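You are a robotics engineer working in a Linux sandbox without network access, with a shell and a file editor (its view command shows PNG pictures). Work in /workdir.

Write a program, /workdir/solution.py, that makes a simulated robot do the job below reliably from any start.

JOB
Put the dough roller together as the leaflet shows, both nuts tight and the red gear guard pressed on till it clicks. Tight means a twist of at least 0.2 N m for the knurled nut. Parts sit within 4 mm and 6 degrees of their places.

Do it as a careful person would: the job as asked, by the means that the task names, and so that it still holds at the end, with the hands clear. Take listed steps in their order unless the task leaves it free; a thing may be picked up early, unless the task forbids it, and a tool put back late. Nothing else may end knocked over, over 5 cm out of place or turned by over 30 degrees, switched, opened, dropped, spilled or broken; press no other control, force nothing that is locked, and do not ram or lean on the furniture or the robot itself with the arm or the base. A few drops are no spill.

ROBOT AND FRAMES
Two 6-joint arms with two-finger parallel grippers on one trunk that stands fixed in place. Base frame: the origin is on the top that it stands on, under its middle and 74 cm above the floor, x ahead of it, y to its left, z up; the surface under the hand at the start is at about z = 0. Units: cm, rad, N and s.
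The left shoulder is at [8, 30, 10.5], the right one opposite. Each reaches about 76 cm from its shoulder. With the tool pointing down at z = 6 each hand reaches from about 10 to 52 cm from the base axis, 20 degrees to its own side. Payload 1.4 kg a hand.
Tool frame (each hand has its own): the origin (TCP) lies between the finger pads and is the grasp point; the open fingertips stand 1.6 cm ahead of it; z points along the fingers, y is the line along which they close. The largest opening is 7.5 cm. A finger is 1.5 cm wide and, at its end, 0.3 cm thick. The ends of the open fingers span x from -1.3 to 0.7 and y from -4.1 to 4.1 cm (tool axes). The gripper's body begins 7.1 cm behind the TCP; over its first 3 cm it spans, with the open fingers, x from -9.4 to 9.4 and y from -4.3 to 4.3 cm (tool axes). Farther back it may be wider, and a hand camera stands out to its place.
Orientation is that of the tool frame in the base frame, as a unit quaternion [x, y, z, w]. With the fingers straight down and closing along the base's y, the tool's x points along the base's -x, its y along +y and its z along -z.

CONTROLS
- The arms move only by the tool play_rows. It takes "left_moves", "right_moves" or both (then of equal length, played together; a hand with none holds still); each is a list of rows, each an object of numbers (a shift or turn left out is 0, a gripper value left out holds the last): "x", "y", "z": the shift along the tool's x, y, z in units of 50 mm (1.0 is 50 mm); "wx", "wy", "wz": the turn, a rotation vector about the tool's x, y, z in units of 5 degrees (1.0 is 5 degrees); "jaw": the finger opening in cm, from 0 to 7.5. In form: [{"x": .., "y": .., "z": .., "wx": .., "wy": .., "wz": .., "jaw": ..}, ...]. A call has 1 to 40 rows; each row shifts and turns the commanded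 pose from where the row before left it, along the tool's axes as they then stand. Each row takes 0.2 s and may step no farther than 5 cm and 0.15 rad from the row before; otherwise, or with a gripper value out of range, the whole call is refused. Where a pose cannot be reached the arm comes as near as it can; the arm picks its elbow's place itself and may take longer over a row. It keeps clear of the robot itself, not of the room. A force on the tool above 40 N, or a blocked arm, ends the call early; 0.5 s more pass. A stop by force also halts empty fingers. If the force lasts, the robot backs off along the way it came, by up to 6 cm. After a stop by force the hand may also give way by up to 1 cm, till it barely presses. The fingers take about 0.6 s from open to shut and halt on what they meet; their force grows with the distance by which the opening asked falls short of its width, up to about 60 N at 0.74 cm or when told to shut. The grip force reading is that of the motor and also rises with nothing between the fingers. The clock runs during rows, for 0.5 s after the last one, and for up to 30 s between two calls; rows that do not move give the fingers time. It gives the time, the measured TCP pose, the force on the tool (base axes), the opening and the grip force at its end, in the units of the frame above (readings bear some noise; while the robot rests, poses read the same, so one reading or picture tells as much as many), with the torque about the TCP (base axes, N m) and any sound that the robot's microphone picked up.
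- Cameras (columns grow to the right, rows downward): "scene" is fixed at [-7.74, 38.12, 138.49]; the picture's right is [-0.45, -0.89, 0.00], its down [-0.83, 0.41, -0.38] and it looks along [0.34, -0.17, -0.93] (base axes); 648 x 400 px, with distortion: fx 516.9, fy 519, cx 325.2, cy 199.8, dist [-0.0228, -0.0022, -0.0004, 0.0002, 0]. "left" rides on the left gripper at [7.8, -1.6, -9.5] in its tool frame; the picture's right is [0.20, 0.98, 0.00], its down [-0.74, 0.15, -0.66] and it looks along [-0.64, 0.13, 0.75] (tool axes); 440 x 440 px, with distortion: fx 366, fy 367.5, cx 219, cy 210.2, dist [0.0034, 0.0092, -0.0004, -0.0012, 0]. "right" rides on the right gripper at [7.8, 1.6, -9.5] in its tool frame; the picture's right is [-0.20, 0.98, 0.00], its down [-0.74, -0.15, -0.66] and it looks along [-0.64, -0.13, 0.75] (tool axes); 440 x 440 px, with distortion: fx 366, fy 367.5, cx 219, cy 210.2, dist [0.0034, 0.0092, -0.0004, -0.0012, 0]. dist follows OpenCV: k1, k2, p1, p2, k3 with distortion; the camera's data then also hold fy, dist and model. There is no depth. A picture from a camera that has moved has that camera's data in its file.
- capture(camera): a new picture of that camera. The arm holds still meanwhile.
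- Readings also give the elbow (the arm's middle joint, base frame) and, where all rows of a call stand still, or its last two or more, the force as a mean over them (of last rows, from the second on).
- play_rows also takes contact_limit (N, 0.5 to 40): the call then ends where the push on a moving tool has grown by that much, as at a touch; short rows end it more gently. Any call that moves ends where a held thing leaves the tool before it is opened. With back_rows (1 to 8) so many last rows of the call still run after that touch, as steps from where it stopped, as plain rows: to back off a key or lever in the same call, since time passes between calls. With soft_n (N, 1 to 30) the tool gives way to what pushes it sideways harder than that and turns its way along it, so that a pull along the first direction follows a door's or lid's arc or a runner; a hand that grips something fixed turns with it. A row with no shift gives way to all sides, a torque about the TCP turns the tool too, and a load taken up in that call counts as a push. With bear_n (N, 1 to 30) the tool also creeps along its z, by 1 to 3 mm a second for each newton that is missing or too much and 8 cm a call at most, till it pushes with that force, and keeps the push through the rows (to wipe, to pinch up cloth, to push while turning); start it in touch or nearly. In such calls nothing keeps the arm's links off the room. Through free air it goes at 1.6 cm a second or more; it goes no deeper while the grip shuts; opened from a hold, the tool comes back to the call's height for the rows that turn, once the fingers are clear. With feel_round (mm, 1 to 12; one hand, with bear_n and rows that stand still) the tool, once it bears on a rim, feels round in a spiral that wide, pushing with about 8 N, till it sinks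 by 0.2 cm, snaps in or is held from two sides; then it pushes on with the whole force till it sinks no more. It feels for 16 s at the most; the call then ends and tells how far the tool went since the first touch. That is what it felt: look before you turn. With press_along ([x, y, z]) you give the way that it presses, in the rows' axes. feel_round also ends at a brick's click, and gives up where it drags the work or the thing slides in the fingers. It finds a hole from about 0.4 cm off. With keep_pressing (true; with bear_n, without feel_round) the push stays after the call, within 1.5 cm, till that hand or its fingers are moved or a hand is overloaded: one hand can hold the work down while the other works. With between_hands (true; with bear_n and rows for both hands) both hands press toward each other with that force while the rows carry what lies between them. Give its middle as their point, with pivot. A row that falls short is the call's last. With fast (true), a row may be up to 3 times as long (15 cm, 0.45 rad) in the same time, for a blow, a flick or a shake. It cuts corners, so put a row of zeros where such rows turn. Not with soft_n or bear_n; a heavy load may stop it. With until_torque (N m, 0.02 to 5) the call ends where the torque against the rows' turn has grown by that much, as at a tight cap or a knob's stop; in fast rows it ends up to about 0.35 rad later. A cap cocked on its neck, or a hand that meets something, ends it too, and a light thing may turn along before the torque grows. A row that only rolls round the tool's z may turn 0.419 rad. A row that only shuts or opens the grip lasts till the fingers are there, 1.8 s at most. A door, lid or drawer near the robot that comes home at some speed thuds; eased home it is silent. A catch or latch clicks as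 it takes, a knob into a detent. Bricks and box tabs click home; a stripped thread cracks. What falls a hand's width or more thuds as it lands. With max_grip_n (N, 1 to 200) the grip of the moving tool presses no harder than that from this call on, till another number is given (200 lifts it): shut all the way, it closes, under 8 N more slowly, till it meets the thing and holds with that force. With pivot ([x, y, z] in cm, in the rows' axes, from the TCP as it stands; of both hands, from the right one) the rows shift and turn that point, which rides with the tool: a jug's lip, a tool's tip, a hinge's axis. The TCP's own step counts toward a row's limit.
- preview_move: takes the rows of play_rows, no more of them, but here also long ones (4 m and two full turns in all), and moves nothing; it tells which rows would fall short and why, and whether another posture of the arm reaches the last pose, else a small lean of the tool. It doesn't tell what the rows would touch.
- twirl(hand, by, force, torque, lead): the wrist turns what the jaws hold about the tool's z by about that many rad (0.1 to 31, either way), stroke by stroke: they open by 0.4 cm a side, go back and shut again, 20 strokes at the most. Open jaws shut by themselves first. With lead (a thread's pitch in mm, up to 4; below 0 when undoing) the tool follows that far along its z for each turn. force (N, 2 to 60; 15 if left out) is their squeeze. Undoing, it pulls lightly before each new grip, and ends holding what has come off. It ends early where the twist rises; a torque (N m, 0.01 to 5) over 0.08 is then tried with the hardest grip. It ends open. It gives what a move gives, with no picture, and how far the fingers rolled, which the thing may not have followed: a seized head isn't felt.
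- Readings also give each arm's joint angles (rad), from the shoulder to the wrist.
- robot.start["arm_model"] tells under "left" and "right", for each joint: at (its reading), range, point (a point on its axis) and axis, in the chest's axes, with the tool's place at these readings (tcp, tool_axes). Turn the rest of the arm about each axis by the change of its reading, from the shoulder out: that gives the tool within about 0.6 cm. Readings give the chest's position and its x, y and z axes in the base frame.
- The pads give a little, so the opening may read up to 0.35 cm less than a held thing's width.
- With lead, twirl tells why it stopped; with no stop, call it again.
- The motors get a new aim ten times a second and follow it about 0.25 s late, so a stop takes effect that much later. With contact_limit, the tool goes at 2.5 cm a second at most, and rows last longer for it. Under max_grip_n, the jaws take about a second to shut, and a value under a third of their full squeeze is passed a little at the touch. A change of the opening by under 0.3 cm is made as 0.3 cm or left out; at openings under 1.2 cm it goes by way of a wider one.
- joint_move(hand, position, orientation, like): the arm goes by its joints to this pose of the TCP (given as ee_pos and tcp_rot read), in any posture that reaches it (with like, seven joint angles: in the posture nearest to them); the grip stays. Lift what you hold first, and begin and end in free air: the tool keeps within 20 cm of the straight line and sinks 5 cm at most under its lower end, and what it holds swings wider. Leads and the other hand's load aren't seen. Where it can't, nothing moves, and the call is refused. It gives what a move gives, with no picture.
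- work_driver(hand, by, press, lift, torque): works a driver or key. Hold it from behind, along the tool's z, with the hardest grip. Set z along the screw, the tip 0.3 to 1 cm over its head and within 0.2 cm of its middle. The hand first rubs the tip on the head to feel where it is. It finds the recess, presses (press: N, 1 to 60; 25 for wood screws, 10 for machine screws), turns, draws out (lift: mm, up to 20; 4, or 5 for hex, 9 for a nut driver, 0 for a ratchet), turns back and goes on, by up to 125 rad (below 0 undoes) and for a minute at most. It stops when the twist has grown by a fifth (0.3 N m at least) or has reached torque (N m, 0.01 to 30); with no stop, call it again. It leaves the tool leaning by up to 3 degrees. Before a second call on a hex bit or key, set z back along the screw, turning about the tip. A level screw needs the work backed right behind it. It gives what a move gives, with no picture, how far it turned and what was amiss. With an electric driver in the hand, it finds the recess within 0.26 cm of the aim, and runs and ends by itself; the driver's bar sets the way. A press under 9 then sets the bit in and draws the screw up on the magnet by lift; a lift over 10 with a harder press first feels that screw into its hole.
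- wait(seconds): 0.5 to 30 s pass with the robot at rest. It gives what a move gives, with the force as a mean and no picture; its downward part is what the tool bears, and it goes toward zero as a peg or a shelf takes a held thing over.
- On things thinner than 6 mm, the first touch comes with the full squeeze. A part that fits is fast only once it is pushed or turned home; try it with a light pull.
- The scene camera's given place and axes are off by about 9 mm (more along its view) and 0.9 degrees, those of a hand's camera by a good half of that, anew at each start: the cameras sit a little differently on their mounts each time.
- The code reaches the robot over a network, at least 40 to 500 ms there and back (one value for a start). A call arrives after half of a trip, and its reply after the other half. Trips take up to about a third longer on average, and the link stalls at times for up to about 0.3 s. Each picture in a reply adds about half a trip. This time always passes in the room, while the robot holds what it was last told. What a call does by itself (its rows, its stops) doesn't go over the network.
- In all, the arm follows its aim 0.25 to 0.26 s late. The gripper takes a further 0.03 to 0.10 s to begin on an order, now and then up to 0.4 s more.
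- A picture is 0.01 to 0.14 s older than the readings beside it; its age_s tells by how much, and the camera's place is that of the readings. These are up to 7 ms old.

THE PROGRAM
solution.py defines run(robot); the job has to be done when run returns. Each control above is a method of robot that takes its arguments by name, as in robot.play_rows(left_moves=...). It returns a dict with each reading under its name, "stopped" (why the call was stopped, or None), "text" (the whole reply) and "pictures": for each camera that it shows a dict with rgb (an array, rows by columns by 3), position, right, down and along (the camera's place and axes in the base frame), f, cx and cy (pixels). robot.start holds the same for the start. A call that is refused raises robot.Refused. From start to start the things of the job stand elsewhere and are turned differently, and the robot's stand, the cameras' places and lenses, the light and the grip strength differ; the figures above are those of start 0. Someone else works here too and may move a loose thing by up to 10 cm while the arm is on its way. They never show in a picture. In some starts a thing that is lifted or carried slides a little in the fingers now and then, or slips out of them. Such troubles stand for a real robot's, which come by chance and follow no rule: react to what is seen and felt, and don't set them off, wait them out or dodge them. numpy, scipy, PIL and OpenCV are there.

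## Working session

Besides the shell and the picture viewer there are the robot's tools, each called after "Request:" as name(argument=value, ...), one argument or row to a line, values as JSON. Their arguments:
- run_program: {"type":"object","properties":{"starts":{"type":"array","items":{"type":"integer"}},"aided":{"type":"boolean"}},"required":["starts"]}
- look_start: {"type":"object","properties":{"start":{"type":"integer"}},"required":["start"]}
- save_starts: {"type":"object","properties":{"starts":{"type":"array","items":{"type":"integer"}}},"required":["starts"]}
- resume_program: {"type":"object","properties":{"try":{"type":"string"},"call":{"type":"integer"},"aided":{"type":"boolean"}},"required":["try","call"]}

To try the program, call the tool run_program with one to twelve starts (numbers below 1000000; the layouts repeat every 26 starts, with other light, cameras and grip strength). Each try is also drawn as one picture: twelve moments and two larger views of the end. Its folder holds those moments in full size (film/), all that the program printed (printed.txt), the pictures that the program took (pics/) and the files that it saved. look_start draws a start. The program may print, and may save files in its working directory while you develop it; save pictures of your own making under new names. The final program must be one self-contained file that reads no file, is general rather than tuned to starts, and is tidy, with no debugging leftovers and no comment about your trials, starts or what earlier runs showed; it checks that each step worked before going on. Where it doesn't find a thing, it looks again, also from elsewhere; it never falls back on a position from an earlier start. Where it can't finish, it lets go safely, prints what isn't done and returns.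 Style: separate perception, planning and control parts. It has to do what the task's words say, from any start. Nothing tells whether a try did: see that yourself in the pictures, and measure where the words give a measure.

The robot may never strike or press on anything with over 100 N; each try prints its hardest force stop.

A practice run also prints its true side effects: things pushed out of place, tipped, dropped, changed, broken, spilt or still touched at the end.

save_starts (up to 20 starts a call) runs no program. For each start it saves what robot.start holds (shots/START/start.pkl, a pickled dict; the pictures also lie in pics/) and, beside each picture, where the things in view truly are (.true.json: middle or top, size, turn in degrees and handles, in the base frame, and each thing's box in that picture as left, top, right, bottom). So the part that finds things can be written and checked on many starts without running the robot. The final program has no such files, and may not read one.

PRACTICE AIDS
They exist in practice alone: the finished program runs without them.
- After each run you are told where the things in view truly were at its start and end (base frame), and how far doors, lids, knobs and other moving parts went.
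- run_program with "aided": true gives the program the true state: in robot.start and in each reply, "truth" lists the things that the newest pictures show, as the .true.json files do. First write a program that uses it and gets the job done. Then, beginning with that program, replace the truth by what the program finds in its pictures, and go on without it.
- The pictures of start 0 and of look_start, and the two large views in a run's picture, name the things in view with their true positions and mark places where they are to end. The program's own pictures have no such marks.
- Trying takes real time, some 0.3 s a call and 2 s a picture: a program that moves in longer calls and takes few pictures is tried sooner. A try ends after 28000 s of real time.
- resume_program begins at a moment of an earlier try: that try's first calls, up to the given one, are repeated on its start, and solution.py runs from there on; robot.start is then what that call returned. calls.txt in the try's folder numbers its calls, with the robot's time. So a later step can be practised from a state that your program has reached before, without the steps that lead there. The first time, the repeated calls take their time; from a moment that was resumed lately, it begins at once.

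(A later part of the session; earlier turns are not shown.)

```bash
cd /workdir; cat src/a_geometry.py src/b_kinematics.py src/c_parts.py
```

```text
"""Assembles the dough roller as its leaflet shows.

Lengths are in cm, angles in rad, forces in N. A pose is a 4 x 4 matrix.
"""
import collections
import functools
import itertools
from dataclasses import dataclass, field

import cv2
import numpy as np
from scipy.optimize import least_squares, linear_sum_assignment
from scipy.sparse.csgraph import dijkstra
from scipy.spatial import ConvexHull, cKDTree
from scipy.spatial.transform import Rotation

# ======================================================================================
# Geometry
# ======================================================================================

UP = np.array([0.0, 0.0, 1.0])
DEG = np.pi / 180


def rot_x(a):
    c, s = np.cos(a), np.sin(a)
    return np.array([[1, 0, 0], [0, c, -s], [0, s, c]])


def rot_y(a):
    c, s = np.cos(a), np.sin(a)
    return np.array([[c, 0, s], [0, 1, 0], [-s, 0, c]])


def rot_z(a):
    c, s = np.cos(a), np.sin(a)
    return np.array([[c, -s, 0], [s, c, 0], [0, 0, 1]])


def rot_of(vector):
    return cv2.Rodrigues(np.asarray(vector, float))[0]


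def rotvec(R):
    return Rotation.from_matrix(R).as_rotvec()


def pose(position=(0, 0, 0), R=None):
    T = np.eye(4)
    T[:3, 3] = position
    if R is not None:
        T[:3, :3] = R
    return T


def flat_pose(x, y, yaw, z=0.0):
    return pose((x, y, z), rot_z(yaw))


def inv(T):
    return pose(-T[:3, :3].T @ T[:3, 3], T[:3, :3].T)


def apply(T, points):
    return np.asarray(points, float) @ T[:3, :3].T + T[:3, 3]


def shifted(T, shift):
    return pose(T[:3, 3] + shift, T[:3, :3])


def turned(T, about, yaw):
    """T turned about the upright line through a point."""
    return pose(about, rot_z(yaw)) @ shifted(T, -about)


def nudged(T, step):
    """T moved by a shift and a rotation vector, both in its own axes."""
    return T @ pose(step[:3], rot_of(step[3:]))


def step_to(A, B):
    """The step that nudges A into B."""
    D = inv(A) @ B
    return np.r_[D[:3, 3], rotvec(D[:3, :3])]


def blend(A, B, t):
    return nudged(A, t * step_to(A, B))


def distance(A, B):
    step = step_to(A, B)
    return np.linalg.norm(step[:3]), np.linalg.norm(step[3:])


def yaw_of(T):
    return np.arctan2(T[1, 0], T[0, 0])


def tilt_of(T):
    return np.arccos(np.clip(T[2, 2], -1, 1))


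def wrapped(angle, period=2 * np.pi):
    return (angle + period / 2) % period - period / 2


def unit(v):
    return v / np.maximum(np.linalg.norm(v, axis=-1, keepdims=True), 1e-12)


def orthonormal(M):
    U, _, V = np.linalg.svd(M)
    return U @ V


class Solid:
    """A convex body between two rings of corners; a smooth one has no edges along its side."""

    def __init__(self, low, high, paint, smooth=False):
        self.low, self.high = np.array(low, float), np.array(high, float)
        self.paint, self.smooth = paint, smooth
        self.corners = np.vstack([self.low, self.high])
        self.middle = self.corners.mean(0)
        self.radius = np.linalg.norm(self.corners - self.middle, axis=1).max()
        ahead_low, ahead_high = np.roll(self.low, -1, 0), np.roll(self.high, -1, 0)
        sides = np.cross(ahead_high - self.low, self.high - ahead_low)
        ends = [np.cross(ring, np.roll(ring, -1, 0)).sum(0) for ring in (self.low, self.high)]
        anchors = np.vstack([(self.low + ahead_high) / 2, self.low[:1], self.high[:1]])
        normals = unit(np.vstack([sides] + ends))
        self.normals = normals * np.sign(((anchors - self.middle) * normals).sum(1))[:, None]
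        self.offsets = (self.corners @ self.normals.T).max(0)

    def depth(self, points):
        """How far the points lie outside (below 0: inside)."""
        return (points @ self.normals.T - self.offsets).max(-1)

    def entry(self, eye, rays):
        """The multiple of each ray at which it enters, or infinity."""
        gap = self.offsets - self.normals @ eye
        rate = rays @ self.normals.T
        rate = np.where(np.abs(rate) < 1e-12, 1e-12, rate)
        t = gap / rate
        enter = np.where(rate < 0, t, -np.inf).max(1)
        leave = np.where(rate > 0, t, np.inf).min(1)
        return np.where((enter < leave) & (leave > 0), enter, np.inf)

    def moved(self, T):
        return Solid(apply(T, self.low), apply(T, self.high), self.paint, self.smooth)


def ring(outline, axis, at):
    return np.insert(np.array(outline, float), axis, at, axis=1)


def prism(outline, axis, start, end, paint):
    return Solid(ring(outline, axis, start), ring(outline, axis, end), paint)


def box(xs, ys, zs, paint):
    return prism([(xs[0], ys[0]), (xs[1], ys[0]), (xs[1], ys[1]), (xs[0], ys[1])], 2, *zs, paint)


def circle(centre, radius, sides=24):
    a = np.arange(sides) * 2 * np.pi / sides
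    return np.array(centre) + radius * np.c_[np.cos(a), np.sin(a)]


def rod(centre, radius, axis, start, end, paint, end_radius=None, sides=24):
    return Solid(ring(circle(centre, radius, sides), axis, start),
                 ring(circle(centre, end_radius or radius, sides), axis, end), paint, smooth=True)


class Shape:
    """A rigid body made of convex solids, with points spread along the edges that a picture shows."""

    def __init__(self, solids, marks=(), spacing=0.15, like=None):
        self.solids = solids
        self.corners = np.vstack([s.corners for s in solids])
        self.low, self.high = self.corners.min(0), self.corners.max(0)
        self.middle = (self.low + self.high) / 2
        self.radius = np.linalg.norm(self.corners - self.middle, axis=1).max()
        starts, ends, sides, drawn = [], [], [], []
        for s in solids:
            count = len(s.low)
            starts += [s.low, s.high, s.low]
            ends += [np.roll(s.low, -1, 0), np.roll(s.high, -1, 0), s.high]
            beside = np.stack([np.roll(s.normals[:count], 1, 0), s.normals[:count]], 1)
            sides += [np.zeros((2 * count, 2, 3)), beside * s.smooth]
            drawn += [False] * (3 * count)
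        for outline in marks:
            starts.append(outline)
            ends.append(np.roll(outline, -1, 0))
            sides.append(np.zeros((len(outline), 2, 3)))
            drawn += [True] * len(outline)
        starts, ends, sides = np.vstack(starts), np.vstack(ends), np.vstack(sides)
        spans = ends - starts
        if like is None:
            counts = np.maximum(1, np.round(np.linalg.norm(spans, axis=1) / spacing)).astype(int)
            edge = np.repeat(np.arange(len(counts)), counts)
            share = np.concatenate([(np.arange(n) + 0.5) / n for n in counts])
            true = np.array(drawn)[edge] | self._on_edge(
                starts[edge] + share[:, None] * spans[edge], unit(spans[edge]), sides[edge].any((1, 2)))
            self.edge, self.share = edge[true], share[true]
        else:
            self.edge, self.share = like.edge, like.share
        self.points = starts[self.edge] + self.share[:, None] * spans[self.edge]
        self.tangents = unit(spans[self.edge])
        self.sides = sides[self.edge]
        self.smooth = self.sides.any((1, 2))

    def _on_edge(self, points, tangents, smooth):
        """False where an edge of one solid is buried in the body or lies in a flat face of it."""
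        u = unit(np.cross(tangents, [0.31, 0.57, 0.76]))
        v = np.cross(tangents, u)
        inside = np.zeros(len(points), int)
        for a in np.arange(16) * np.pi / 8:
            inside += self.depth(points + 0.01 * (np.cos(a) * u + np.sin(a) * v)) < 0
        return (inside < 15) & (smooth | (inside != 8))

    def depth(self, points):
        return np.min([s.depth(points) for s in self.solids], 0)

    def cast(self, eye, rays):
        """For each ray from the eye, the multiple at which it meets the body, and which solid it meets."""
        nearest, which = np.full(len(rays), np.inf), np.full(len(rays), -1)
        ways = unit(rays)
        for k, s in enumerate(self.solids):
            to = s.middle - eye
            near = np.flatnonzero(to @ to - (ways @ to) ** 2 < s.radius ** 2)
            if len(near):
                t = s.entry(eye, rays[near])
                closer = t < nearest[near]
                nearest[near[closer]], which[near[closer]] = t[closer], k
        return nearest, which

    def hides(self, eye, points, slack=0.0):
        rays = points - eye
        return self.cast(eye, rays)[0] < 1 - slack / np.linalg.norm(rays, axis=1)

    def seen_from(self, eye):
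        """The indices of the edge points that the body itself leaves in view."""
        facing = np.einsum('nij,nj->ni', self.sides, self.points - eye)
        index = np.flatnonzero(~self.smooth | (facing[:, 0] * facing[:, 1] < 0))
        return index[~self.hides(eye, self.points[index], 0.05)]


# ======================================================================================
# The robot's build
# ======================================================================================

SIDES = {'left': 1, 'right': -1}
JOINT_RANGE = np.array([[-2.58, 3.01], [-1.53, 2.05], [0.27, 3.05], [-1.535, 1.535], [0.035, 3.1], [-2.059, 2.059]])
UPPER_ARM, FOREARM, WRIST = 26.4, np.array([24.5, 0.0, 6.0]), 7.4
HAND = np.array([-4.4, 0.0, -16.63])
DOWN = np.diag([-1.0, 1.0, -1.0])
FULL_OPENING = 7.5
FINGERTIP = 1.64


def other_side(side):
    return 'left' if side == 'right' else 'right'


def shoulder(side):
    return np.array([6.0, 30.0 * SIDES[side], 10.495])


def turns(axis, angles):
    """A stack of rotations about one of the three axes."""
    c, s = np.cos(angles), np.sin(angles)
    R = np.zeros(np.shape(angles) + (3, 3))
    i, j = (axis + 1) % 3, (axis + 2) % 3
    R[..., axis, axis], R[..., i, i], R[..., j, j], R[..., j, i], R[..., i, j] = 1, c, c, s, -s
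    return R


def chain(side, q):
    """The tool's pose and the places of shoulder, elbow and the two wrist joints, for one or many postures."""
    q, s = np.moveaxis(np.asarray(q, float), -1, 0), SIDES[side]
    R = turns(2, -s * q[0])
    joints = [shoulder(side) + R @ [2.0, 0, 0]]
    for angle, link in ((q[1], [0, 0, UPPER_ARM]), (q[2] - np.pi / 2, FOREARM), (q[3] - np.pi / 2, [0, 0, -WRIST])):
        R = R @ turns(1, angle)
        joints.append(joints[-1] + R @ link)
    R = R @ turns(0, s * (q[4] - np.pi / 2)) @ turns(2, s * q[5])
    T = np.zeros(R.shape[:-2] + (4, 4))
    T[..., :3, :3], T[..., :3, 3], T[..., 3, 3] = R @ DOWN, joints[-1] + R @ HAND, 1
    return T, np.stack(joints, -2)


def tool_at(side, q):
    return chain(side, q)[0]


def posture_for(side, T):
    """The joint angles for one or many tool poses; not a number where the arm is too short."""
    s, R = SIDES[side], T[..., :3, :3] @ DOWN
    wrist = T[..., :3, 3] - R @ HAND - shoulder(side)
    bearing = np.arctan2(wrist[..., 1], wrist[..., 0])
    R = turns(2, -bearing) @ R
    roll = -np.arcsin(np.clip(R[..., 1, 2], -1, 1))
    pitch, spin = np.arctan2(R[..., 0, 2], R[..., 2, 2]), np.arctan2(R[..., 1, 0], R[..., 1, 1])
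    out = np.hypot(wrist[..., 0], wrist[..., 1]) - 2 + WRIST * np.sin(pitch)
    up = wrist[..., 2] + WRIST * np.cos(pitch)
    fore = np.linalg.norm(FOREARM)
    cosine = (out ** 2 + up ** 2 - UPPER_ARM ** 2 - fore ** 2) / (2 * UPPER_ARM * fore)
    bend = np.arccos(np.where(np.abs(cosine) <= 1, cosine, np.nan))
    lean = np.arctan2(out, up) - np.arctan2(fore * np.sin(bend), UPPER_ARM + fore * np.cos(bend))
    elbow = bend + np.arctan2(FOREARM[2], FOREARM[0])
    return np.stack([-s * bearing, lean, elbow, pitch + np.pi - lean - elbow, np.pi / 2 + s * roll, s * spin], -1)


def leeway(q):
    """How far a posture is from the nearest end of a joint's range."""
    return np.nan_to_num(np.minimum(q - JOINT_RANGE[:, 0], JOINT_RANGE[:, 1] - q).min(-1), nan=-1.0)


def pointing(yaw, pitch=0.0):
    """The tool's axes with the fingers down, leaning by the pitch toward the yaw's direction."""
    return rot_z(yaw) @ DOWN @ rot_y(-pitch)


# Sections through a finger: z, its two bounds in x, and its inner and outer face beyond half the opening.
FINGER_SECTIONS = np.array([
    [1.64, -0.405, 0.662, 0.0, 0.28], [0.5, -1.473, 0.667, 0.0, 0.49], [-0.8, -2.627, 0.671, 0.063, 0.697],
    [-2.0, -3.725, 0.676, 0.142, 1.137], [-3.2, -4.803, 0.681, 0.214, 1.651], [-4.4, -6.553, 0.685, 0.299, 2.141],
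    [-5.5, -8.583, 0.69, 0.225, 2.653]])


@functools.lru_cache(200)
def fingers(opening):
    solids = []
    for s in (-1, 1):
        rings = [ring([(x, s * (opening / 2 + y)) for x, y in ((x0, y0), (x1, y0), (x1, y1), (x0, y1))], 2, z)
                 for z, x0, x1, y0, y1 in FINGER_SECTIONS]
        solids += [Solid(low, high, 'hand') for low, high in zip(rings, rings[1:])]
    return Shape(solids, spacing=0.12)


def beam(start, end, half_width):
    """A box around the line between two points."""
    along = unit(np.array(end, float) - start)
    u = unit(np.cross(along, [0.01, 0.02, 1.0]))
    square = half_width * (circle((0, 0), 1.08, 8) @ [u, np.cross(along, u)])
    return Solid(start + square - along * half_width * 0.7, end + square + along * half_width * 0.7, 'arm')


def hand_solids(side, opening):
    """The gripper with its camera, in the tool's axes."""
    y = -1.6 * SIDES[side]
    wide = max(4.3, opening / 2 + 2.7)
    return fingers(round(opening, 1)).solids + [
        box((-9.4, 0.7), (-4.3, 4.3), (-10.1, -6.3), 'hand'), rod((-4.4, 0), 3.4, 2, -20, -10.1, 'hand', sides=8),
        box((6.2, 9.4), (y - 1.6, y + 1.6), (-11.8, -8.2), 'hand'), beam(np.array([-2, 0, -13.5]), np.array([7, y, -11.2]), 1.0)
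    ] + [box((-9.2, 0.7), (s * opening / 2, s * wide), (-7.1, -5.5), 'hand') for s in BOTH]


def arm_solids(side, q, opening):
    T, joints = chain(side, q)
    plane = rot_z(-SIDES[side] * q[0])
    bend = joints[1] + plane @ rot_y(q[1] + q[2] - np.pi / 2) @ (FOREARM * UP)
    motor = joints[3] + plane @ rot_y(q[1:4].sum() - np.pi) @ [6.0, 0, 0]
    line = [*joints[:2], bend, *joints[2:], motor]
    links = [beam(a, b, width) for a, b, width in zip(line, line[1:], (4.2, 5.2, 4.2, 3.6, 3.4))]
    return links + [solid.moved(T) for solid in hand_solids(side, opening)]


FEET = Shape([box((2.5, 9.5), (y - 9.95, y + 9.95), (0, 0.2), 'arm') for y in (-30, 30)] + [rod((0, 0), 5.0, 2, 0, 4, 'arm')], spacing=0.5)
COLUMNS = [rod(shoulder(side)[:2], 4.8, 2, 0, 14, 'arm', sides=12) for side in SIDES]
MAST = [beam(4 * UP, np.array([-16, 0, 56]), 3.0), beam(np.array([-16, 0, 56]), np.array([-9, 0, 72]), 3.0),
        box((-16, -5), (-6, 6), (62, 75), 'arm')]


@functools.lru_cache(200)
def hand_balls(side, opening):
    """The hand as a cluster of balls (x, y, z, radius), which is how the robot keeps it clear of itself."""
    tip, front, back = np.array([[0.2, 0, 1.15, 0.4], [0.15, 1.85, -6.3, 0.9], [-8.5, 1.45, -6.3, 1.3]]) + [0, opening / 2, 0, 0]
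    half = np.vstack([np.linspace(tip, front, 6), np.linspace(tip, back, 8)[1:], np.linspace(front, back, 5)[1:-1],
                      np.linspace([-6.65, 0.8, -8.45, 3.25], [-0.45, 3.8, -8.35, 0.7], 4)])
    camera = np.vstack([np.linspace([0.7, -1, -13.6, 0.6], [8.5, -1.85, -11.6, 1.75], 5), [8.1, -1.75, -10.2, 1.25]])
< truncated lines 383-388 >
...-1) / (along * along).sum(-1), 0, 1)
    return np.linalg.norm(points - start - share[..., None] * along, axis=-1) - radius - share * ((end_radius or radius) - radius)


def body_gaps(points, side, postures, other):
    """How far points, a cloud for each posture of one arm, are from the zones that the robot keeps clear round its feet,
    its mast, that arm's upper part and the other arm in its posture (if None, only its shoulder)."""
    x, y, z = np.moveaxis(points, -1, 0)
    gaps = [np.linalg.norm(np.maximum(0, [np.abs(x - 5.9) - 1.05, np.abs(np.abs(y) - 30) - 8.25, z - 4.15]), axis=0) - 3.0,
            np.maximum(np.hypot(x, y) - 5.05, z - 4.95), capsule_gaps(points, np.array([3, 0, 3.6]), np.array([-19, 0, 55]), 2.0)]
    for name, q in ((side, postures), (other_side(side), None if other is None else other[None])):
        if q is None:
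            gaps.append(capsule_gaps(points, shoulder(name), shoulder(name) + UPPER_ARM * UP, 5.5))
            continue
        tool, joints = chain(name, q)
        plane, joints = turns(2, -SIDES[name] * q[:, 0]), joints[:, :, None]
        motor = [shoulder(name) + (plane @ [1.1, s * 2.0, -0.8])[:, None] for s in BOTH]
        gaps += [capsule_gaps(points, *motor, 3.95), capsule_gaps(points, joints[:, 0], joints[:, 1], 4.25, 3.45)]
        if name != side:
            gaps += [capsule_gaps(points, joints[:, 1], joints[:, 2], 6.5), capsule_gaps(points, joints[:, 2], tool[:, None, :3, 3], 11.0)]
    return np.min(gaps, 0)


# ======================================================================================
# The things on the table, and the leaflet's steps
# ======================================================================================

BOTH = (-1, 1)
UPRIGHT_X, UPRIGHT_TOP, STUD_Y, STUD_TOP, SLOT_FLOOR = 7.1, 11.19, -2.5, 13.8, 4.5
WING_TOP, PLATE_Y, PLATE_PIN_TOP, BASE_TOP, BLOCK_TOP = 7.39, 6.61, 8.6, 1.4, 2.8
NUT_WIDTH = 2.7
HALF_TURN = pose(R=rot_z(np.pi))


@dataclass(eq=False)
class Grip:
    """The tool's pose in a part's axes, the part's width there, and how much the grip is disliked."""
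    pose: np.ndarray
    width: float
    cost: float


@dataclass(eq=False)
class Kind:
    """`twins` are the turns that leave it looking the same, `usual` the ways it is laid out, `rests` the ways it can lie
    on the bare table, and `behind` is what stands unseen behind it. `turning` holds the grips for setting it upright."""
    name: str
    shape: Shape
    count: int = 1
    twins: list = field(default_factory=lambda: [np.eye(4)])
    rests: list = field(default_factory=lambda: [np.eye(4)])
    grips: list = field(default_factory=list)
    turning: list = field(default_factory=list)
    usual: list = None
    round_about: int = None
    behind: list = field(default_factory=list)

    def __post_init__(self):
        self.usual = self.usual or self.rests[:1]
        self.ways = self.usual + [rest for rest in self.rests if rest is not self.usual[0]]

    def is_upright(self, T):
        return not self.turning or max((T @ twin)[2, 2] for twin in self.twins) > 0.8

    def period(self, rest):
        """The least turn on the table after which it looks the same, when it lies in this way."""
        if self.round_about is not None and abs(rest[2, self.round_about]) > 0.99:
            return 1e-3
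        return np.pi if self.round_about is None and len(self.twins) > 1 and abs(rest[2, 2]) > 0.999 else 2 * np.pi

    def lie_alike(self, T, other):
        shift, turn = distance(*(place @ pose(self.shape.middle) for place in (self.twin_nearest(T, other), other)))
        return shift < 2.0 and turn < 22 * DEG

    def twin_nearest(self, T, other):
        """The pose that looks like T and is turned most like the other pose."""
        if self.round_about is None:
            return max((T @ twin for twin in self.twins), key=lambda t: np.trace(t[:3, :3].T @ other[:3, :3]))
        D = T[:3, :3].T @ other[:3, :3]
        i, j = (self.round_about + 1) % 3, (self.round_about + 2) % 3
        return T @ pose(R=turns(self.round_about, np.arctan2(D[j, i] - D[i, j], D[i, i] + D[j, j])))


def lying(shape, *rotations):
    return [pose((0, 0, -(shape.corners @ R.T)[:, 2].min()), R) for R in rotations]


def grips_at(tip, across, toward, width, cost=0.0, pitches=(0, 10, 20, 30, 40, -10, -20, -30)):
    """Grips that close along `across` with the fingertips at `tip`, pointing about along `toward`."""
    grips = []
    across, toward = np.array(across, float), np.array(toward, float)
    for s, pitch in itertools.product(BOTH, pitches):
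        R = np.c_[np.cross(s * across, toward), s * across, toward] @ rot_y(-pitch * DEG)
        point = np.array(tip) - toward * 0.5 * abs(np.sin(pitch * DEG))
        grips.append(Grip(pose(point - R @ [0.13, 0, FINGERTIP], R), width, cost + (pitch / 20) ** 2 + (pitch < 0) * 0.3))
    return grips


def grips_round(point, across, toward, width, angles=(37.5, 52.5)):
    """Grips that close along `across` with the pads on a point, at these angles from `toward` and its quarter turns."""
    return [Grip(pose(point, np.c_[np.cross(s * across, toward), s * across, toward] @ rot_y((a + quarter) * DEG))
                 @ pose((0, 0, 0.6 - FINGERTIP)), width, 0.8) for s in BOTH for a in angles for quarter in range(0, 360, 90)]


X, Y, Z = np.eye(3)
ON_SIDE, ON_FACE, UPSIDE_DOWN = rot_x(np.pi / 2), rot_y(np.pi / 2), rot_x(np.pi)


def frame_kind():
    solids = [box((-9.89, 12.39), (-8.39, 8.39), (0.16, 1.38), 'blue'), box((9.0, 11.04), (-2.15, 2.15), (1.38, BLOCK_TOP), 'red')]
    for x in (-UPRIGHT_X, UPRIGHT_X):
        xs = (x - 0.776, x + 0.776)
        solids += [box(xs, (-3.565, 3.565), (1.38, 4.48), 'blue'),
                   rod((x, STUD_Y), 0.26, 2, UPRIGHT_TOP, STUD_TOP, 'steel', sides=12),
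                   rod((x, -STUD_Y), 0.26, 2, UPRIGHT_TOP, 12.2, 'steel', sides=12)]
        for s in BOTH:
            wing = [(s * 3.565, 4.07), (s * 3.565, WING_TOP), (s * 8.775, WING_TOP), (s * 8.775, 6.7)]
            solids += [box(xs, (s * 1.338, s * 3.565), (4.48, UPRIGHT_TOP), 'blue'), prism(wing, 0, *xs, 'blue'),
                       rod((x, s * PLATE_Y), 0.26, 2, WING_TOP, PLATE_PIN_TOP, 'steel', sides=12)]
    label = ring([(-5.04, -8.03), (5.04, -8.03), (5.04, -6.0), (-5.04, -6.0)], 2, 1.38)
    return Kind('frame', Shape(solids, [label], 0.25))


def bearing_kind(name, height, paint, tips):
    floor, solids = height - 1.44, []
    for xs, half in (((-1.2, -0.89), 1.79), ((-0.89, 0.89), 1.23), ((0.89, 1.2), 1.79)):
        solids.append(box(xs, (-half, half), (0.04, floor), paint))
        for s in BOTH:
            outline = [(0.675, floor), (half, floor), (half, height - 0.03), (0.855, height - 0.03), (0.675, height - 0.36)]
            solids.append(prism(np.array(outline) * [s, 1], 0, *xs, paint))
    shape = Shape(solids, spacing=0.1)
    grips = [grip for y, z, cost in tips for grip in grips_at((0, y, z), X, -Z, 2.4, cost)]
    grips += [grip for x in (-1.05, 1.05) for grip in grips_at((x, 0, tips[0][1]), Y, -Z, 3.6, 2.0)]
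    turning = grips_round((0, 0, min(height / 2, floor - 0.1)), X, -Z, 2.4) + grips_round(shape.middle, Y, -Z, 3.6)
    return Kind(name, shape, 2, [np.eye(4), HALF_TURN], lying(shape, np.eye(3), ON_SIDE, ON_FACE, UPSIDE_DOWN), grips, turning)


def roll_kind(name, wheel):
    solids = [rod((0, 0), 2.0, 0, -5.58, 5.58, 'steel', sides=32), rod((0, 0), 2.2, 0, 9.4, 10.4, 'white'),
              rod((0, 0), 0.6, 0, -11.7 if wheel else -8.6, 9.4, 'steel', sides=16)]
    solids += [rod((0, 0), 2.0, 0, s * 5.58, s * 5.78, 'steel', 1.8, sides=32) for s in BOTH]
    if wheel:
        solids.append(rod((0, 0), 3.92, 0, -12.75, -11.7, 'black', sides=32))
    grips = [grip for x in (0, -1.2, 1.2, -2.4, 2.4) for grip in grips_at((x, 0, -1.0), Y, -Z, 4.0, 0.25 * x * x)]
    twins = [pose(R=rot_x(a * DEG)) for a in (0, 15, -15, 30, -30, 45, -45)]
    shape = Shape(solids)
    return Kind(name, shape, 1, twins, lying(shape, rot_y((4.4 if wheel else -0.7) * DEG)), grips, usual=[pose((0, 0, 4.6))], round_about=0)


def cap_kind():
    holes = [ring(circle((0, s * STUD_Y), 0.378, 16), 2, z) for s in BOTH for z in (0, 1.2)]
    shape = Shape([box((-0.89, 0.89), (-3.785, 3.785), (0, 1.2), 'steel')], holes, 0.1)
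    grips = [grip for y, cost in ((STUD_Y, 0), (-STUD_Y, 0.5)) for grip in grips_at((0, y, 0.2), X, -Z, 1.8, cost)]
    turning = grips_round((0, 2.9, 0.6), X, -Z, 1.8) + grips_round((0, 3.1, 0.6), Z, X, 1.2)
    twins = [turn @ flip for turn in (np.eye(4), HALF_TURN) for flip in (np.eye(4), pose((0, 0, 1.2), UPSIDE_DOWN))]
    return Kind('cap', shape, 2, twins, lying(shape, np.eye(3), ON_FACE, ON_SIDE), grips, turning)


def nut_kind():
    solids = [rod((0, 0), 0.75, 2, 0, 0.62, 'brass'), rod((0, 0), 1.394, 2, 0.62, 1.57, 'brass', sides=32),
              rod((0, 0), 0.837, 2, 1.69, 1.7, 'steel')]
    shape = Shape(solids, [ring(circle((0, 0), 0.327), 2, z) for z in (0, 1.7)], 0.08)
    twins = [pose(R=rot_z(a * DEG)) for a in range(0, 360, 20)]
    rests = lying(shape, np.eye(3), UPSIDE_DOWN, ON_FACE, rot_y(45 * DEG))
    return Kind('nut', shape, 2, twins, rests, grips_at((0, 0, 0.35), Y, -Z, NUT_WIDTH)[:8],
                grips_round((0, 0, 1.05), Y, -Z, NUT_WIDTH)[:8], round_about=2)


def guard_kind():
    shape = Shape([box((0.99, 1.23), (-2.77, 2.77), (0, 11.88), 'red'), box((-1.23, 1.23), (-2.77, 2.77), (11.64, 11.88), 'red')]
                  + [box((-1.23, 1.23), (s * 2.53, s * 2.77), (0, 11.88), 'red') for s in BOTH])
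    grips = [grip for x, z, cost in ((0.2, 9.6, 0), (0.6, 10.4, 0.5), (0.2, 8.0, 0.5), (0.9, 10.8, 1.2))
             for grip in grips_at((x, 0, z), Y, -Z, 5.6, cost, range(-70, 50, 10))]
    grips += [grip for s in BOTH for grip in grips_at((0, s * 1.9, 10.9), X, -Z, 2.5, 2.0, range(-30, 70, 10))]
    turning = [grip for z in (1.8, 6.0, 10.0) for grip in grips_round((0.2, 0, z), Y, -Z, 5.6, range(0, 90, 15))]
    turning += [grip for s in BOTH for grip in grips_round((0, s * 2.3, 11.2), X, -Z, 2.5, range(0, 90, 15))]
    rests = lying(shape, np.eye(3), ON_FACE, ON_FACE.T, ON_SIDE, ON_SIDE.T, UPSIDE_DOWN)
    return Kind('guard', shape, 1, rests=rests, grips=grips, turning=turning)


def plate_kind():
    holes = [ring(circle((s * UPRIGHT_X, 0), 0.39, 16), 2, 0.48) for s in BOTH]
    shape = Shape([box((-8, 8), (-2.5, 2.5), (0.02, 0.48), 'white')]
                  + [box((s * 5.41, s * 5.78), (-2.5, 2.5), (0.48, 1.68), 'white') for s in BOTH], holes)
    grips = [grip for x in (0, -1.5, 1.5) for grip in grips_at((x, 0, 0.04), Y, -Z, 5.0, 0.6 + 0.3 * x * x)]
    grips += [grip for s in BOTH for y in (0, -1.0, 1.0, -2.0, 2.0)
              for grip in grips_at((s * 5.6, y, 0.68), X, -Z, 0.4, 0.3 * y * y, (0, 10, 20, 27, 32, 36, 40, -10, -20))]
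    usual = lying(shape, np.eye(3), rot_x(15 * DEG), rot_y(7 * DEG)) + [pose(1.2 * UP)]
    return Kind('plate', shape, 2, [np.eye(4), HALF_TURN], usual[:1], grips, usual=usual)


def roll_rest_kind():
    solids = [box((-8.5, 8.5), (-6, 6), (0, 0.4), 'brown')]
    for x, y in itertools.product((-6.9, 6.9), (-4.5, 4.5)):
        solids.append(box((x - 0.5, x + 0.5), (y - 1.2, y + 1.2), (0.4, 4.0), 'brown'))
        solids += [box((x - 0.5, x + 0.5), (y + s * 0.7, y + s * 1.2), (4.0, 4.8), 'brown') for s in BOTH]
    return Kind('roll rest', Shape(solids, spacing=0.3), twins=[np.eye(4), HALF_TURN])


def plate_rest_kind():
    solids = [box((s * 3.5, s * 4.5), (-7.2, 7.2), (0, 1.2), 'brown') for s in BOTH] + [box((-3.5, 3.5), (-0.5, 0.5), (0, 0.8), 'brown')]
    return Kind('plate rest', Shape(solids, spacing=0.3), twins=[np.eye(4), HALF_TURN])


def leaflet_kind():
    sheet = prism([(0, 0), (0.6, 0), (13.6, 26.5), (13, 26.7)], 0, -21, 21, 'steel')
    prop = prism([(8, 15), (19.5, 0), (8, 0)], 0, -19, 19, 'steel')
    return Kind('leaflet', Shape([sheet], spacing=0.6), behind=[prop, box((-150, 150), (19, 40), (0, 150), 'wall')])


FRAME, CAP, NUT, GUARD, PLATE = frame_kind(), cap_kind(), nut_kind(), guard_kind(), plate_kind()
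SHORT_BEARING = bearing_kind('short bearing', 2.4, 'brass', [(0, 0.22, 0), (1.2, 0.9, 1.0), (-1.2, 0.9, 1.0)])
TALL_BEARING = bearing_kind('tall bearing', 4.2, 'black', [(0, 1.7, 0)])
PLAIN_ROLL, WHEEL_ROLL = roll_kind('plain roll', False), roll_kind('handwheel roll', True)
ROLL_REST, PLATE_REST, LEAFLET = roll_rest_kind(), plate_rest_kind(), leaflet_kind()
ROLLING_PIN = Kind('rolling pin', Shape([rod((0, 2.75), 2.75, 0, -13, 13, 'wood'), rod((0, 2.75), 1.3, 0, -21, 21, 'wood')], spacing=0.5),
                   twins=[np.eye(4), HALF_TURN])
BY_SIZE = [[LEAFLET], [FRAME], [WHEEL_ROLL, PLAIN_ROLL, PLATE], [GUARD], [ROLL_REST], [PLATE_REST], [ROLLING_PIN],
           [CAP, TALL_BEARING, SHORT_BEARING, NUT]]


@dataclass(eq=False)
class Step:
    """A part's place in the frame's axes. `way` holds the shifts from that place, in their order, through which the
    part comes to it; at the last one it is still free. `catch` is how far above its place a thread or clip stops it."""
    kind: Kind
    seat: np.ndarray
    way: list
    catch: float = 0.0

    @property
    def legs(self):
        return list(zip(self.way, self.way[1:] + [np.r_[self.way[-1][:2], self.catch]]))


def straight_down(kind, x, y, z, *levels, catch=0.0):
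    return Step(kind, pose((x, y, z)), [UP * (level - z) for level in levels], catch)


# The steps in the leaflet's order; those within one list may come in either order.
ENDS = (-UPRIGHT_X, UPRIGHT_X)
STAGES = [
    [straight_down(SHORT_BEARING, x, 0, SLOT_FLOOR, UPRIGHT_TOP + 0.45) for x in ENDS],
    [straight_down(PLAIN_ROLL, 0, 0, SLOT_FLOOR + 1.56, UPRIGHT_TOP + 1.2, SLOT_FLOOR + 4.6)],
    [straight_down(TALL_BEARING, x, 0, SLOT_FLOOR + 2.4, UPRIGHT_TOP + 0.45) for x in ENDS],
    [straight_down(WHEEL_ROLL, 0, 0, SLOT_FLOOR + 5.76, UPRIGHT_TOP + 1.9)],
    [straight_down(CAP, x, 0, UPRIGHT_TOP, STUD_TOP + 0.4) for x in ENDS],
    [straight_down(NUT, x, STUD_Y, UPRIGHT_TOP + 1.2, STUD_TOP + 0.4, catch=0.6) for x in ENDS],
    [Step(GUARD, pose((10.15, 0, BASE_TOP)), [np.array([2.0, 0, 2.3]), np.array([0.35, 0, 2.3])], catch=0.6)],
    [straight_down(PLATE, 0, s * PLATE_Y, WING_TOP, PLATE_PIN_TOP + 0.45) for s in BOTH]]


@dataclass(eq=False)
class Thing:
    """Something on the table. `exact` tells that a hand's camera has measured it since it last moved."""
    kind: Kind
    pose: np.ndarray
    exact: bool = False

    @property
    def middle(self):
        return apply(self.pose, self.kind.shape.middle)

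    @property
    def lowest(self):
        return apply(self.pose, self.kind.shape.corners)[:, 2].min()

    @property
    def extent(self):
        """The corners of the box around it."""
        return apply(self.pose, list(itertools.product(*zip(self.kind.shape.low, self.kind.shape.high))))

    @property
    def bulk(self):
        """The solids to keep clear of."""
        return [solid.moved(self.pose) for solid in self.kind.shape.solids + self.kind.behind]
```

```bash
cd /workdir; sed -n 128,146p src/b_kinematics.py; cat src/f_world.py src/h_space.py
```

```text
@functools.lru_cache(200)
def hand_balls(side, opening):
    """The hand as a cluster of balls (x, y, z, radius), which is how the robot keeps it clear of itself."""
    tip, front, back = np.array([[0.2, 0, 1.15, 0.4], [0.15, 1.85, -6.3, 0.9], [-8.5, 1.45, -6.3, 1.3]]) + [0, opening / 2, 0, 0]
    half = np.vstack([np.linspace(tip, front, 6), np.linspace(tip, back, 8)[1:], np.linspace(front, back, 5)[1:-1],
                      np.linspace([-6.65, 0.8, -8.45, 3.25], [-0.45, 3.8, -8.35, 0.7], 4)])
    camera = np.vstack([np.linspace([0.7, -1, -13.6, 0.6], [8.5, -1.85, -11.6, 1.75], 5), [8.1, -1.75, -10.2, 1.25]])
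    return np.vstack([half, half * [1, -1, 1, 1], camera * [1, SIDES[side], 1, 1], np.linspace([-4.4, 0, -11, 3.2], [-4.1, 0, -17, 3.5], 3)])


def capsule_gaps(points, start, end, radius, end_radius=None):
    along = end - start
    share = np.clip(((points - start) * along).sum(-1) / (along * along).sum(-1), 0, 1)
    return np.linalg.norm(points - start - share[..., None] * along, axis=-1) - radius - share * ((end_radius or radius) - radius)


def body_gaps(points, side, postures, other):


# ======================================================================================
# What is known
# ======================================================================================

class Setback(Exception):
    """Something did not work out; the job takes stock and tries again in another way."""


class Lost(Setback):
    """A part is no longer where it was; the job takes stock and goes after it."""


@dataclass(eq=False)
class Hold:
    """A thing between the fingers, and its pose in the tool's axes."""
    thing: Thing
    pose: np.ndarray
    width: float


class World:
    """What is known about the robot and the things around it. `seated` tells which thing each step has put on the frame,
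    `slack` how far those that are not yet fast stand above their seats, `strayed` where a part of a kind was lost,
    and `spots` where the bare table is within reach."""

    def __init__(self):
        self.calibration = Calibration()
        self.things, self.seated, self.slack, self.strayed = [], {}, {}, {}
        self.postures, self.openings, self.holds = {}, {}, dict.fromkeys(SIDES)
        self.outline, self.spots = None, None

    @property
    def frame(self):
        return next((thing for thing in self.things if thing.kind is FRAME), None)

    def tool(self, side):
        return self.calibration.true_tool(side, self.postures[side])

    def seat(self, step):
        return shifted(self.frame.pose @ step.seat, UP * self.slack.get(step, 0))

    def is_done(self, step):
        return step in self.seated and step not in self.slack

    def open_steps(self, kind):
        return [step for stage in STAGES for step in stage if step.kind is kind and step not in self.seated]

    def due_before(self, kind):
        """The parts that are yet to go on the frame before those of a kind do, as they will sit there."""
        earlier = itertools.takewhile(lambda stage: stage[0].kind is not kind, STAGES)
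        return [Thing(step.kind, self.seat(step)) for stage in earlier for step in stage if step not in self.seated]

    def is_held(self, thing):
        return any(hold and hold.thing is thing for hold in self.holds.values())

    def loose(self, kind=None):
        """The things of a kind, or the parts of any kind, that are not yet on the frame."""
        return [thing for thing in self.things
                if (thing.kind is kind if kind else thing.kind.grips) and thing not in self.seated.values()]

    def missing(self):
        return [kind for group in BY_SIZE for kind in group for _ in range(kind.count - sum(t.kind is kind for t in self.things))]

    def add(self, kind, T):
        self.things.append(Thing(kind, T))
        if kind is FRAME:
            self.calibration.start_over(T)
            self.refresh()

    def set_in(self, step, thing):
        self.seated[step] = thing
        if step.kind is NUT:
            self.slack[step] = step.catch

    def unseat(self, step):
        self.slack.pop(step, None)
        return self.seated.pop(step)

    def lose(self, thing):
        self.things.remove(thing)
        self.strayed[thing.kind] = thing.middle

    def drop(self, side):
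        """Takes it that the held thing has fallen straight down, until a picture tells better."""
        thing, self.holds[side] = self.holds[side].thing, None
        thing.pose, thing.exact = shifted(thing.pose, -UP * thing.lowest), False
        self.strayed[thing.kind] = thing.middle

    def refresh(self):
        """Lets the frame follow the calibration, the seated parts the frame and the held ones their hands."""
        if self.frame:
            self.frame.pose = self.calibration.frame
            for step, thing in self.seated.items():
                thing.pose = self.seat(step)
        for side, hold in self.holds.items():
            if hold:
                hold.thing.pose = self.tool(side) @ hold.pose


# ======================================================================================
# Planning: free space and paths
# ======================================================================================

def skin(solids, spacing):
    """Points spread over the outside of solids."""
    points = []
    for solid in solids:
        low, high = solid.low, solid.high
        ahead_low, ahead_high = np.roll(low, -1, 0), np.roll(high, -1, 0)
        patches = list(zip(low, ahead_low, high, ahead_high))
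        for end in (low, high):
            patches += [(a, b, end.mean(0), end.mean(0)) for a, b in zip(end, np.roll(end, -1, 0))]
        for a, b, c, d in patches:
            u, v = (np.linspace(0, 1, int(np.linalg.norm(e) / spacing * 2) + 2) for e in (b - a, c - a))
            u, v = u[:, None, None], v[None, :, None]
            points.append(((a + u * (b - a)) * (1 - v) + (c + u * (d - c)) * v).reshape(-1, 3))
    points = np.vstack(points)
    points = points[np.min([solid.depth(points) for solid in solids], 0) > -0.05]
    outermost = np.argsort(-np.linalg.norm(points - points.mean(0), axis=1), kind='stable')
    first = np.unique(np.floor(points[outermost] / spacing), axis=0, return_index=True)[1]
    return np.vstack([points[outermost[first]]] + [solid.corners for solid in solids if not solid.smooth])


@functools.lru_cache(200)
def hand_skin(side, opening, spacing):
    return skin(hand_solids(side, opening), spacing)


@functools.lru_cache(2)
def hand_outline(side):
    """The outermost corners of the hand behind its fingers."""
    corners = np.vstack([solid.corners for solid in hand_solids(side, 4.0)])
    corners = corners[corners[:, 2] < -2]
    return corners[ConvexHull(corners).vertices]


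@functools.lru_cache(50)
def part_skin(kind, spacing):
    return skin(kind.shape.solids, spacing)


class Space:
    """Obstacles, as groups of solids, and how far points stay from them."""

    FAR = 3.0

    def __init__(self, groups):
        self.groups = []
        for solids in groups:
            bounds = np.array([[solid.corners.min(0), solid.corners.max(0)] for solid in solids]) + [[-self.FAR], [self.FAR]]
            self.groups.append((bounds[:, 0].min(0), bounds[:, 1].max(0), list(zip(solids, bounds))))

    def gaps(self, points):
        """For each cloud of points (the last axis but one), its least distance from an obstacle."""
        flat = points.reshape(-1, 3)
        gap, low, high = np.full(len(flat), self.FAR), flat.min(0), flat.max(0)
        for group_low, group_high, members in self.groups:
            if (group_low < high).all() and (group_high > low).all():
                near = np.flatnonzero(((flat > group_low) & (flat < group_high)).all(1))
                some = flat[near]
                for solid, (solid_low, solid_high) in members if len(near) else ():
                    inside = ((some > solid_low) & (some < solid_high)).all(1)
                    gap[near[inside]] = np.minimum(gap[near[inside]], solid.depth(some[inside]))
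        return gap.reshape(points.shape[:-1]).min(-1)


def placed(points, poses):
    """A cloud of points at each of several poses."""
    poses = np.asarray(poses)
    return points @ np.swapaxes(poses[..., :3, :3], -1, -2) + poses[..., None, :3, 3]


SPHERE = unit(np.array([v for v in itertools.product((-1, 0, 1), repeat=3) if np.abs(v).sum() in (1, 3)], float))


class Surroundings:
    """How far one arm, with what it holds, stays from the table, the things there and to come, and the rest of the robot.
    With `alone`, the other arm is taken to be out of the way."""

    def __init__(self, world, side, without=(), alone=False, to_come=()):
        self.world, self.side, self.hold = world, side, world.holds[side]
        self.other = None if alone else world.postures[other_side(side)]
        self.space = Space([thing.bulk for thing in (*world.things, *to_come) if thing not in without and not world.is_held(thing)])

    def own_gaps(self, postures, opening):
        """How far the hand and wrist stay from the zones that the robot keeps clear."""
        tools, joints = chain(self.side, postures)
        balls = hand_balls(self.side, round(opening, 1))
        ahead = turns(2, -SIDES[self.side] * postures[:, 0]) @ turns(1, postures[:, 1:4].sum(1) - np.pi) @ [6.5, 0, 0]
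        points = np.hstack([placed(balls[:, :3], tools), joints[:, 2:], (joints[:, 3] + ahead)[:, None]])
        return (body_gaps(points, self.side, postures, self.other) - np.r_[balls[:, 3], 3.3, 3.55, 3.7]).min(-1)

    def gaps(self, postures, opening, *options, **named):
        return np.minimum(self.own_gaps(postures, opening), self.thing_gaps(postures, opening, *options, **named))

    def thing_gaps(self, postures, opening, spacing=0.9, loaded=True, floor=0.0):
        tools, joints = self.world.calibration.true_tool(self.side, postures), chain(self.side, postures)[1]
        hand, gaps = placed(hand_skin(self.side, round(opening, 1), spacing), tools), []
        if self.hold and loaded:
            part = placed(part_skin(self.hold.thing.kind, spacing), tools @ self.hold.pose)
            hand = np.hstack([hand, part])
            gaps.append(body_gaps(part[:, ::5], self.side, postures, self.other).min(-1) + 0.5)
        shares = np.array([0.7, 1, 1.2, 1.4, 1.6, 1.8, 2, 2.5, 3])
        link = np.minimum(shares.astype(int), 2)
        axis = joints[:, link] + (shares - link)[:, None] * (joints[:, link + 1] - joints[:, link])
        arm = (axis[:, :, None] + 4.0 * SPHERE).reshape(len(postures), -1, 3)
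        return np.min(gaps + [self.space.gaps(hand), self.space.gaps(arm), hand[..., 2].min(-1) - floor], 0)


LEANS = np.r_[np.arange(0, 6, 0.5), np.arange(6, 62, 2)] * DEG
LEAST_LEEWAY, SLIGHT_LEAN = 0.02, 3.5 * DEG


def leant(side, poses, about, angles):
    """Tool poses leant outward, away from the arm's shoulder, about a point each."""
    leans = Rotation.from_rotvec(unit(np.cross(about - shoulder(side), UP)) * np.reshape(angles, (-1, 1))).as_matrix()
    result = np.tile(np.eye(4), (len(leans), 1, 1))
    result[:, :3, :3], result[:, :3, 3] = leans @ poses[..., :3, :3], about + (leans @ (poses[..., :3, 3] - about)[..., None])[..., 0]
    return result


def eased(world, side, T, about=None):
    """The posture for the tool pose T, leant about a point by as little as lets the arm reach it; or None."""
    postures = world.calibration.posture(side, leant(side, T, T[:3, 3] if about is None else about, LEANS))
    within = np.flatnonzero(leeway(postures) > LEAST_LEEWAY)
    return postures[within[0]] if len(within) else None


def postures_near(world, side, poses, lean=SLIGHT_LEAN):
    """The postures for tool poses; where the arm does not quite reach one, for that pose with a slight lean."""
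    postures = world.calibration.posture(side, poses)
    short = leeway(postures) <= LEAST_LEEWAY
    if short.any():
        postures[short] = world.calibration.posture(side, leant(side, poses[short], poses[short, :3, 3], lean))
    return postures


LEVERS = np.array([45.0, 45.0, 35.0, 24.0, 18.0, 11.0])


def travel_between(a, b):
    """About how far the hand's parts move between two postures."""
    return np.linalg.norm((a - b) * LEVERS, axis=-1)


def find_path(world, side, goal, opening):
    """Postures that lead to the goal along straight lines in joint space, well clear of everything."""
    around, start, random = Surroundings(world, side), world.postures[side], np.random.default_rng(0)
    ends = np.array([start, goal])
    end_gaps, end_tools = around.gaps(ends, opening), world.calibration.true_tool(side, ends)
    raised = [eased(world, side, shifted(T, UP * height)) for T in end_tools for height in (2, 4, 7, 11, 16)]
    anchors = np.array([start, goal] + [q for q in raised if q is not None])

    def clear(postures, margin, growth):
        gone = travel_between(postures[:, None], ends).clip(0.5) - 0.5
        return around.gaps(postures, opening) >= np.minimum(margin, (end_gaps - 0.15 + growth * gone).min(1))

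    for count, margin, growth in ((40, 2.2, 0.2), (120, 1.5, 0.08), (250, 0.8, 0.02)):
        a, b = anchors[random.integers(len(anchors), size=(2, count))]
        nodes = a + random.random((count, 1)) * (b - a) + random.normal(size=(count, 6)) * [0.2, 0.25, 0.25, 0.25, 0.15, 0.25]
        nodes = np.vstack([anchors[2:], nodes.clip(JOINT_RANGE[:, 0] + [0.1, 0.1, 0.3, 0.1, 0.2, 0.1], JOINT_RANGE[:, 1] - 0.1)])
        nodes = np.vstack([ends, nodes[clear(nodes, margin, growth) & (tool_at(side, nodes)[:, 2, 2] < -0.2)]])
        lengths, checked = travel_between(nodes[:, None], nodes) + 2.0, set()
        while len(checked) < 2 * count:
            before = dijkstra(lengths, indices=1, return_predecessors=True)[1]
            route = [0]
            while route[-1] > 1 or len(route) == 1:
                route.append(before[route[-1]])
            if route[-1] < 0:
                break
            for i, j in zip(route, route[1:]):
                if frozenset((i, j)) not in checked:
                    checked.add(frozenset((i, j)))
                    if not clear(np.linspace(nodes[i], nodes[j], int(lengths[i, j] / 1.6) + 3), margin, growth).all():
                        lengths[i, j] = lengths[j, i] = np.inf
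                        break
            else:
                return nodes[route[1:]]
    raise Setback('no free path for the %s arm' % side)


def parking(world, side, outward):
    """A folded posture, turned by about the given angle toward the arm's own side, that is clear of everything."""
    angles = outward * SIDES[side] + np.array([0, -10, 10, -20, 20, -35, -50, -70, -90]) * DEG * SIDES[side]
    postures = posture_for(side, np.array([pose(shoulder(side) + [29 * np.cos(a), 29 * np.sin(a), 13.5], pointing(a, 25 * DEG))
                                           for a in angles]))
    return postures[Surroundings(world, side, alone=True).gaps(postures, FULL_OPENING).argmax()]


def viewpoint(world, side, mount, points, ranges, used, near):
    """A free posture in which the hand's camera has some points well in view, away from the postures used before
    and close to the one called near; or None."""
    random, tries, target = np.random.default_rng(len(used)), 600, points.mean(0)
    bearing = np.arctan2(*(target - shoulder(side))[1::-1])
    R = (turns(2, bearing + random.uniform(-0.6, 0.6, tries)) @ DOWN @ turns(1, -random.uniform(-0.15, 0.9, tries))
         @ turns(2, random.uniform(-1.9, 1.9, tries)))
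    tools = np.tile(np.eye(4), (tries, 1, 1))
    seen = apply(mount, random.uniform(*ranges, (tries, 1)) * unit(np.array([0, -0.22, 1])))
    tools[:, :3, :3], tools[:, :3, 3] = R, target - np.einsum('nij,nj->ni', R, seen)
    postures, cameras = world.calibration.posture(side, tools), tools @ mount
    fine = (leeway(postures) > 0.06) & (cameras[:, 2, 2] < -0.55)
    for other in used:
        fine &= travel_between(postures, other) > 14
    if not fine.any():
        return None
    postures, cameras = postures[fine], cameras[fine]
    local, inner = placed(points, np.linalg.inv(cameras)), (points + target) / 2
    lines = inner[:, None] + np.linspace(0.08, 0.5, 14)[:, None] * (cameras[:, None, None, :3, 3] - inner[:, None])
    hidden = Space([thing.bulk for thing in world.things if np.linalg.norm(thing.middle - target) > 0.5]).gaps(lines) < 0
    hidden |= (np.abs(local[..., :2] / local[..., 2:] + [0, 0.04]) > [0.54, 0.47]).any(-1)
    hidden |= fingers(FULL_OPENING).hides(mount[:3, 3], apply(mount, local.reshape(-1, 3))).reshape(hidden.shape)
    around = Surroundings(world, side, alone=True)
    best_first = postures[np.argsort(travel_between(postures, near) + 120 * hidden.mean(1))]
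    return next((q for q in best_first if around.gaps(q[None], FULL_OPENING)[0] >= Space.FAR - 0.1), None)
```

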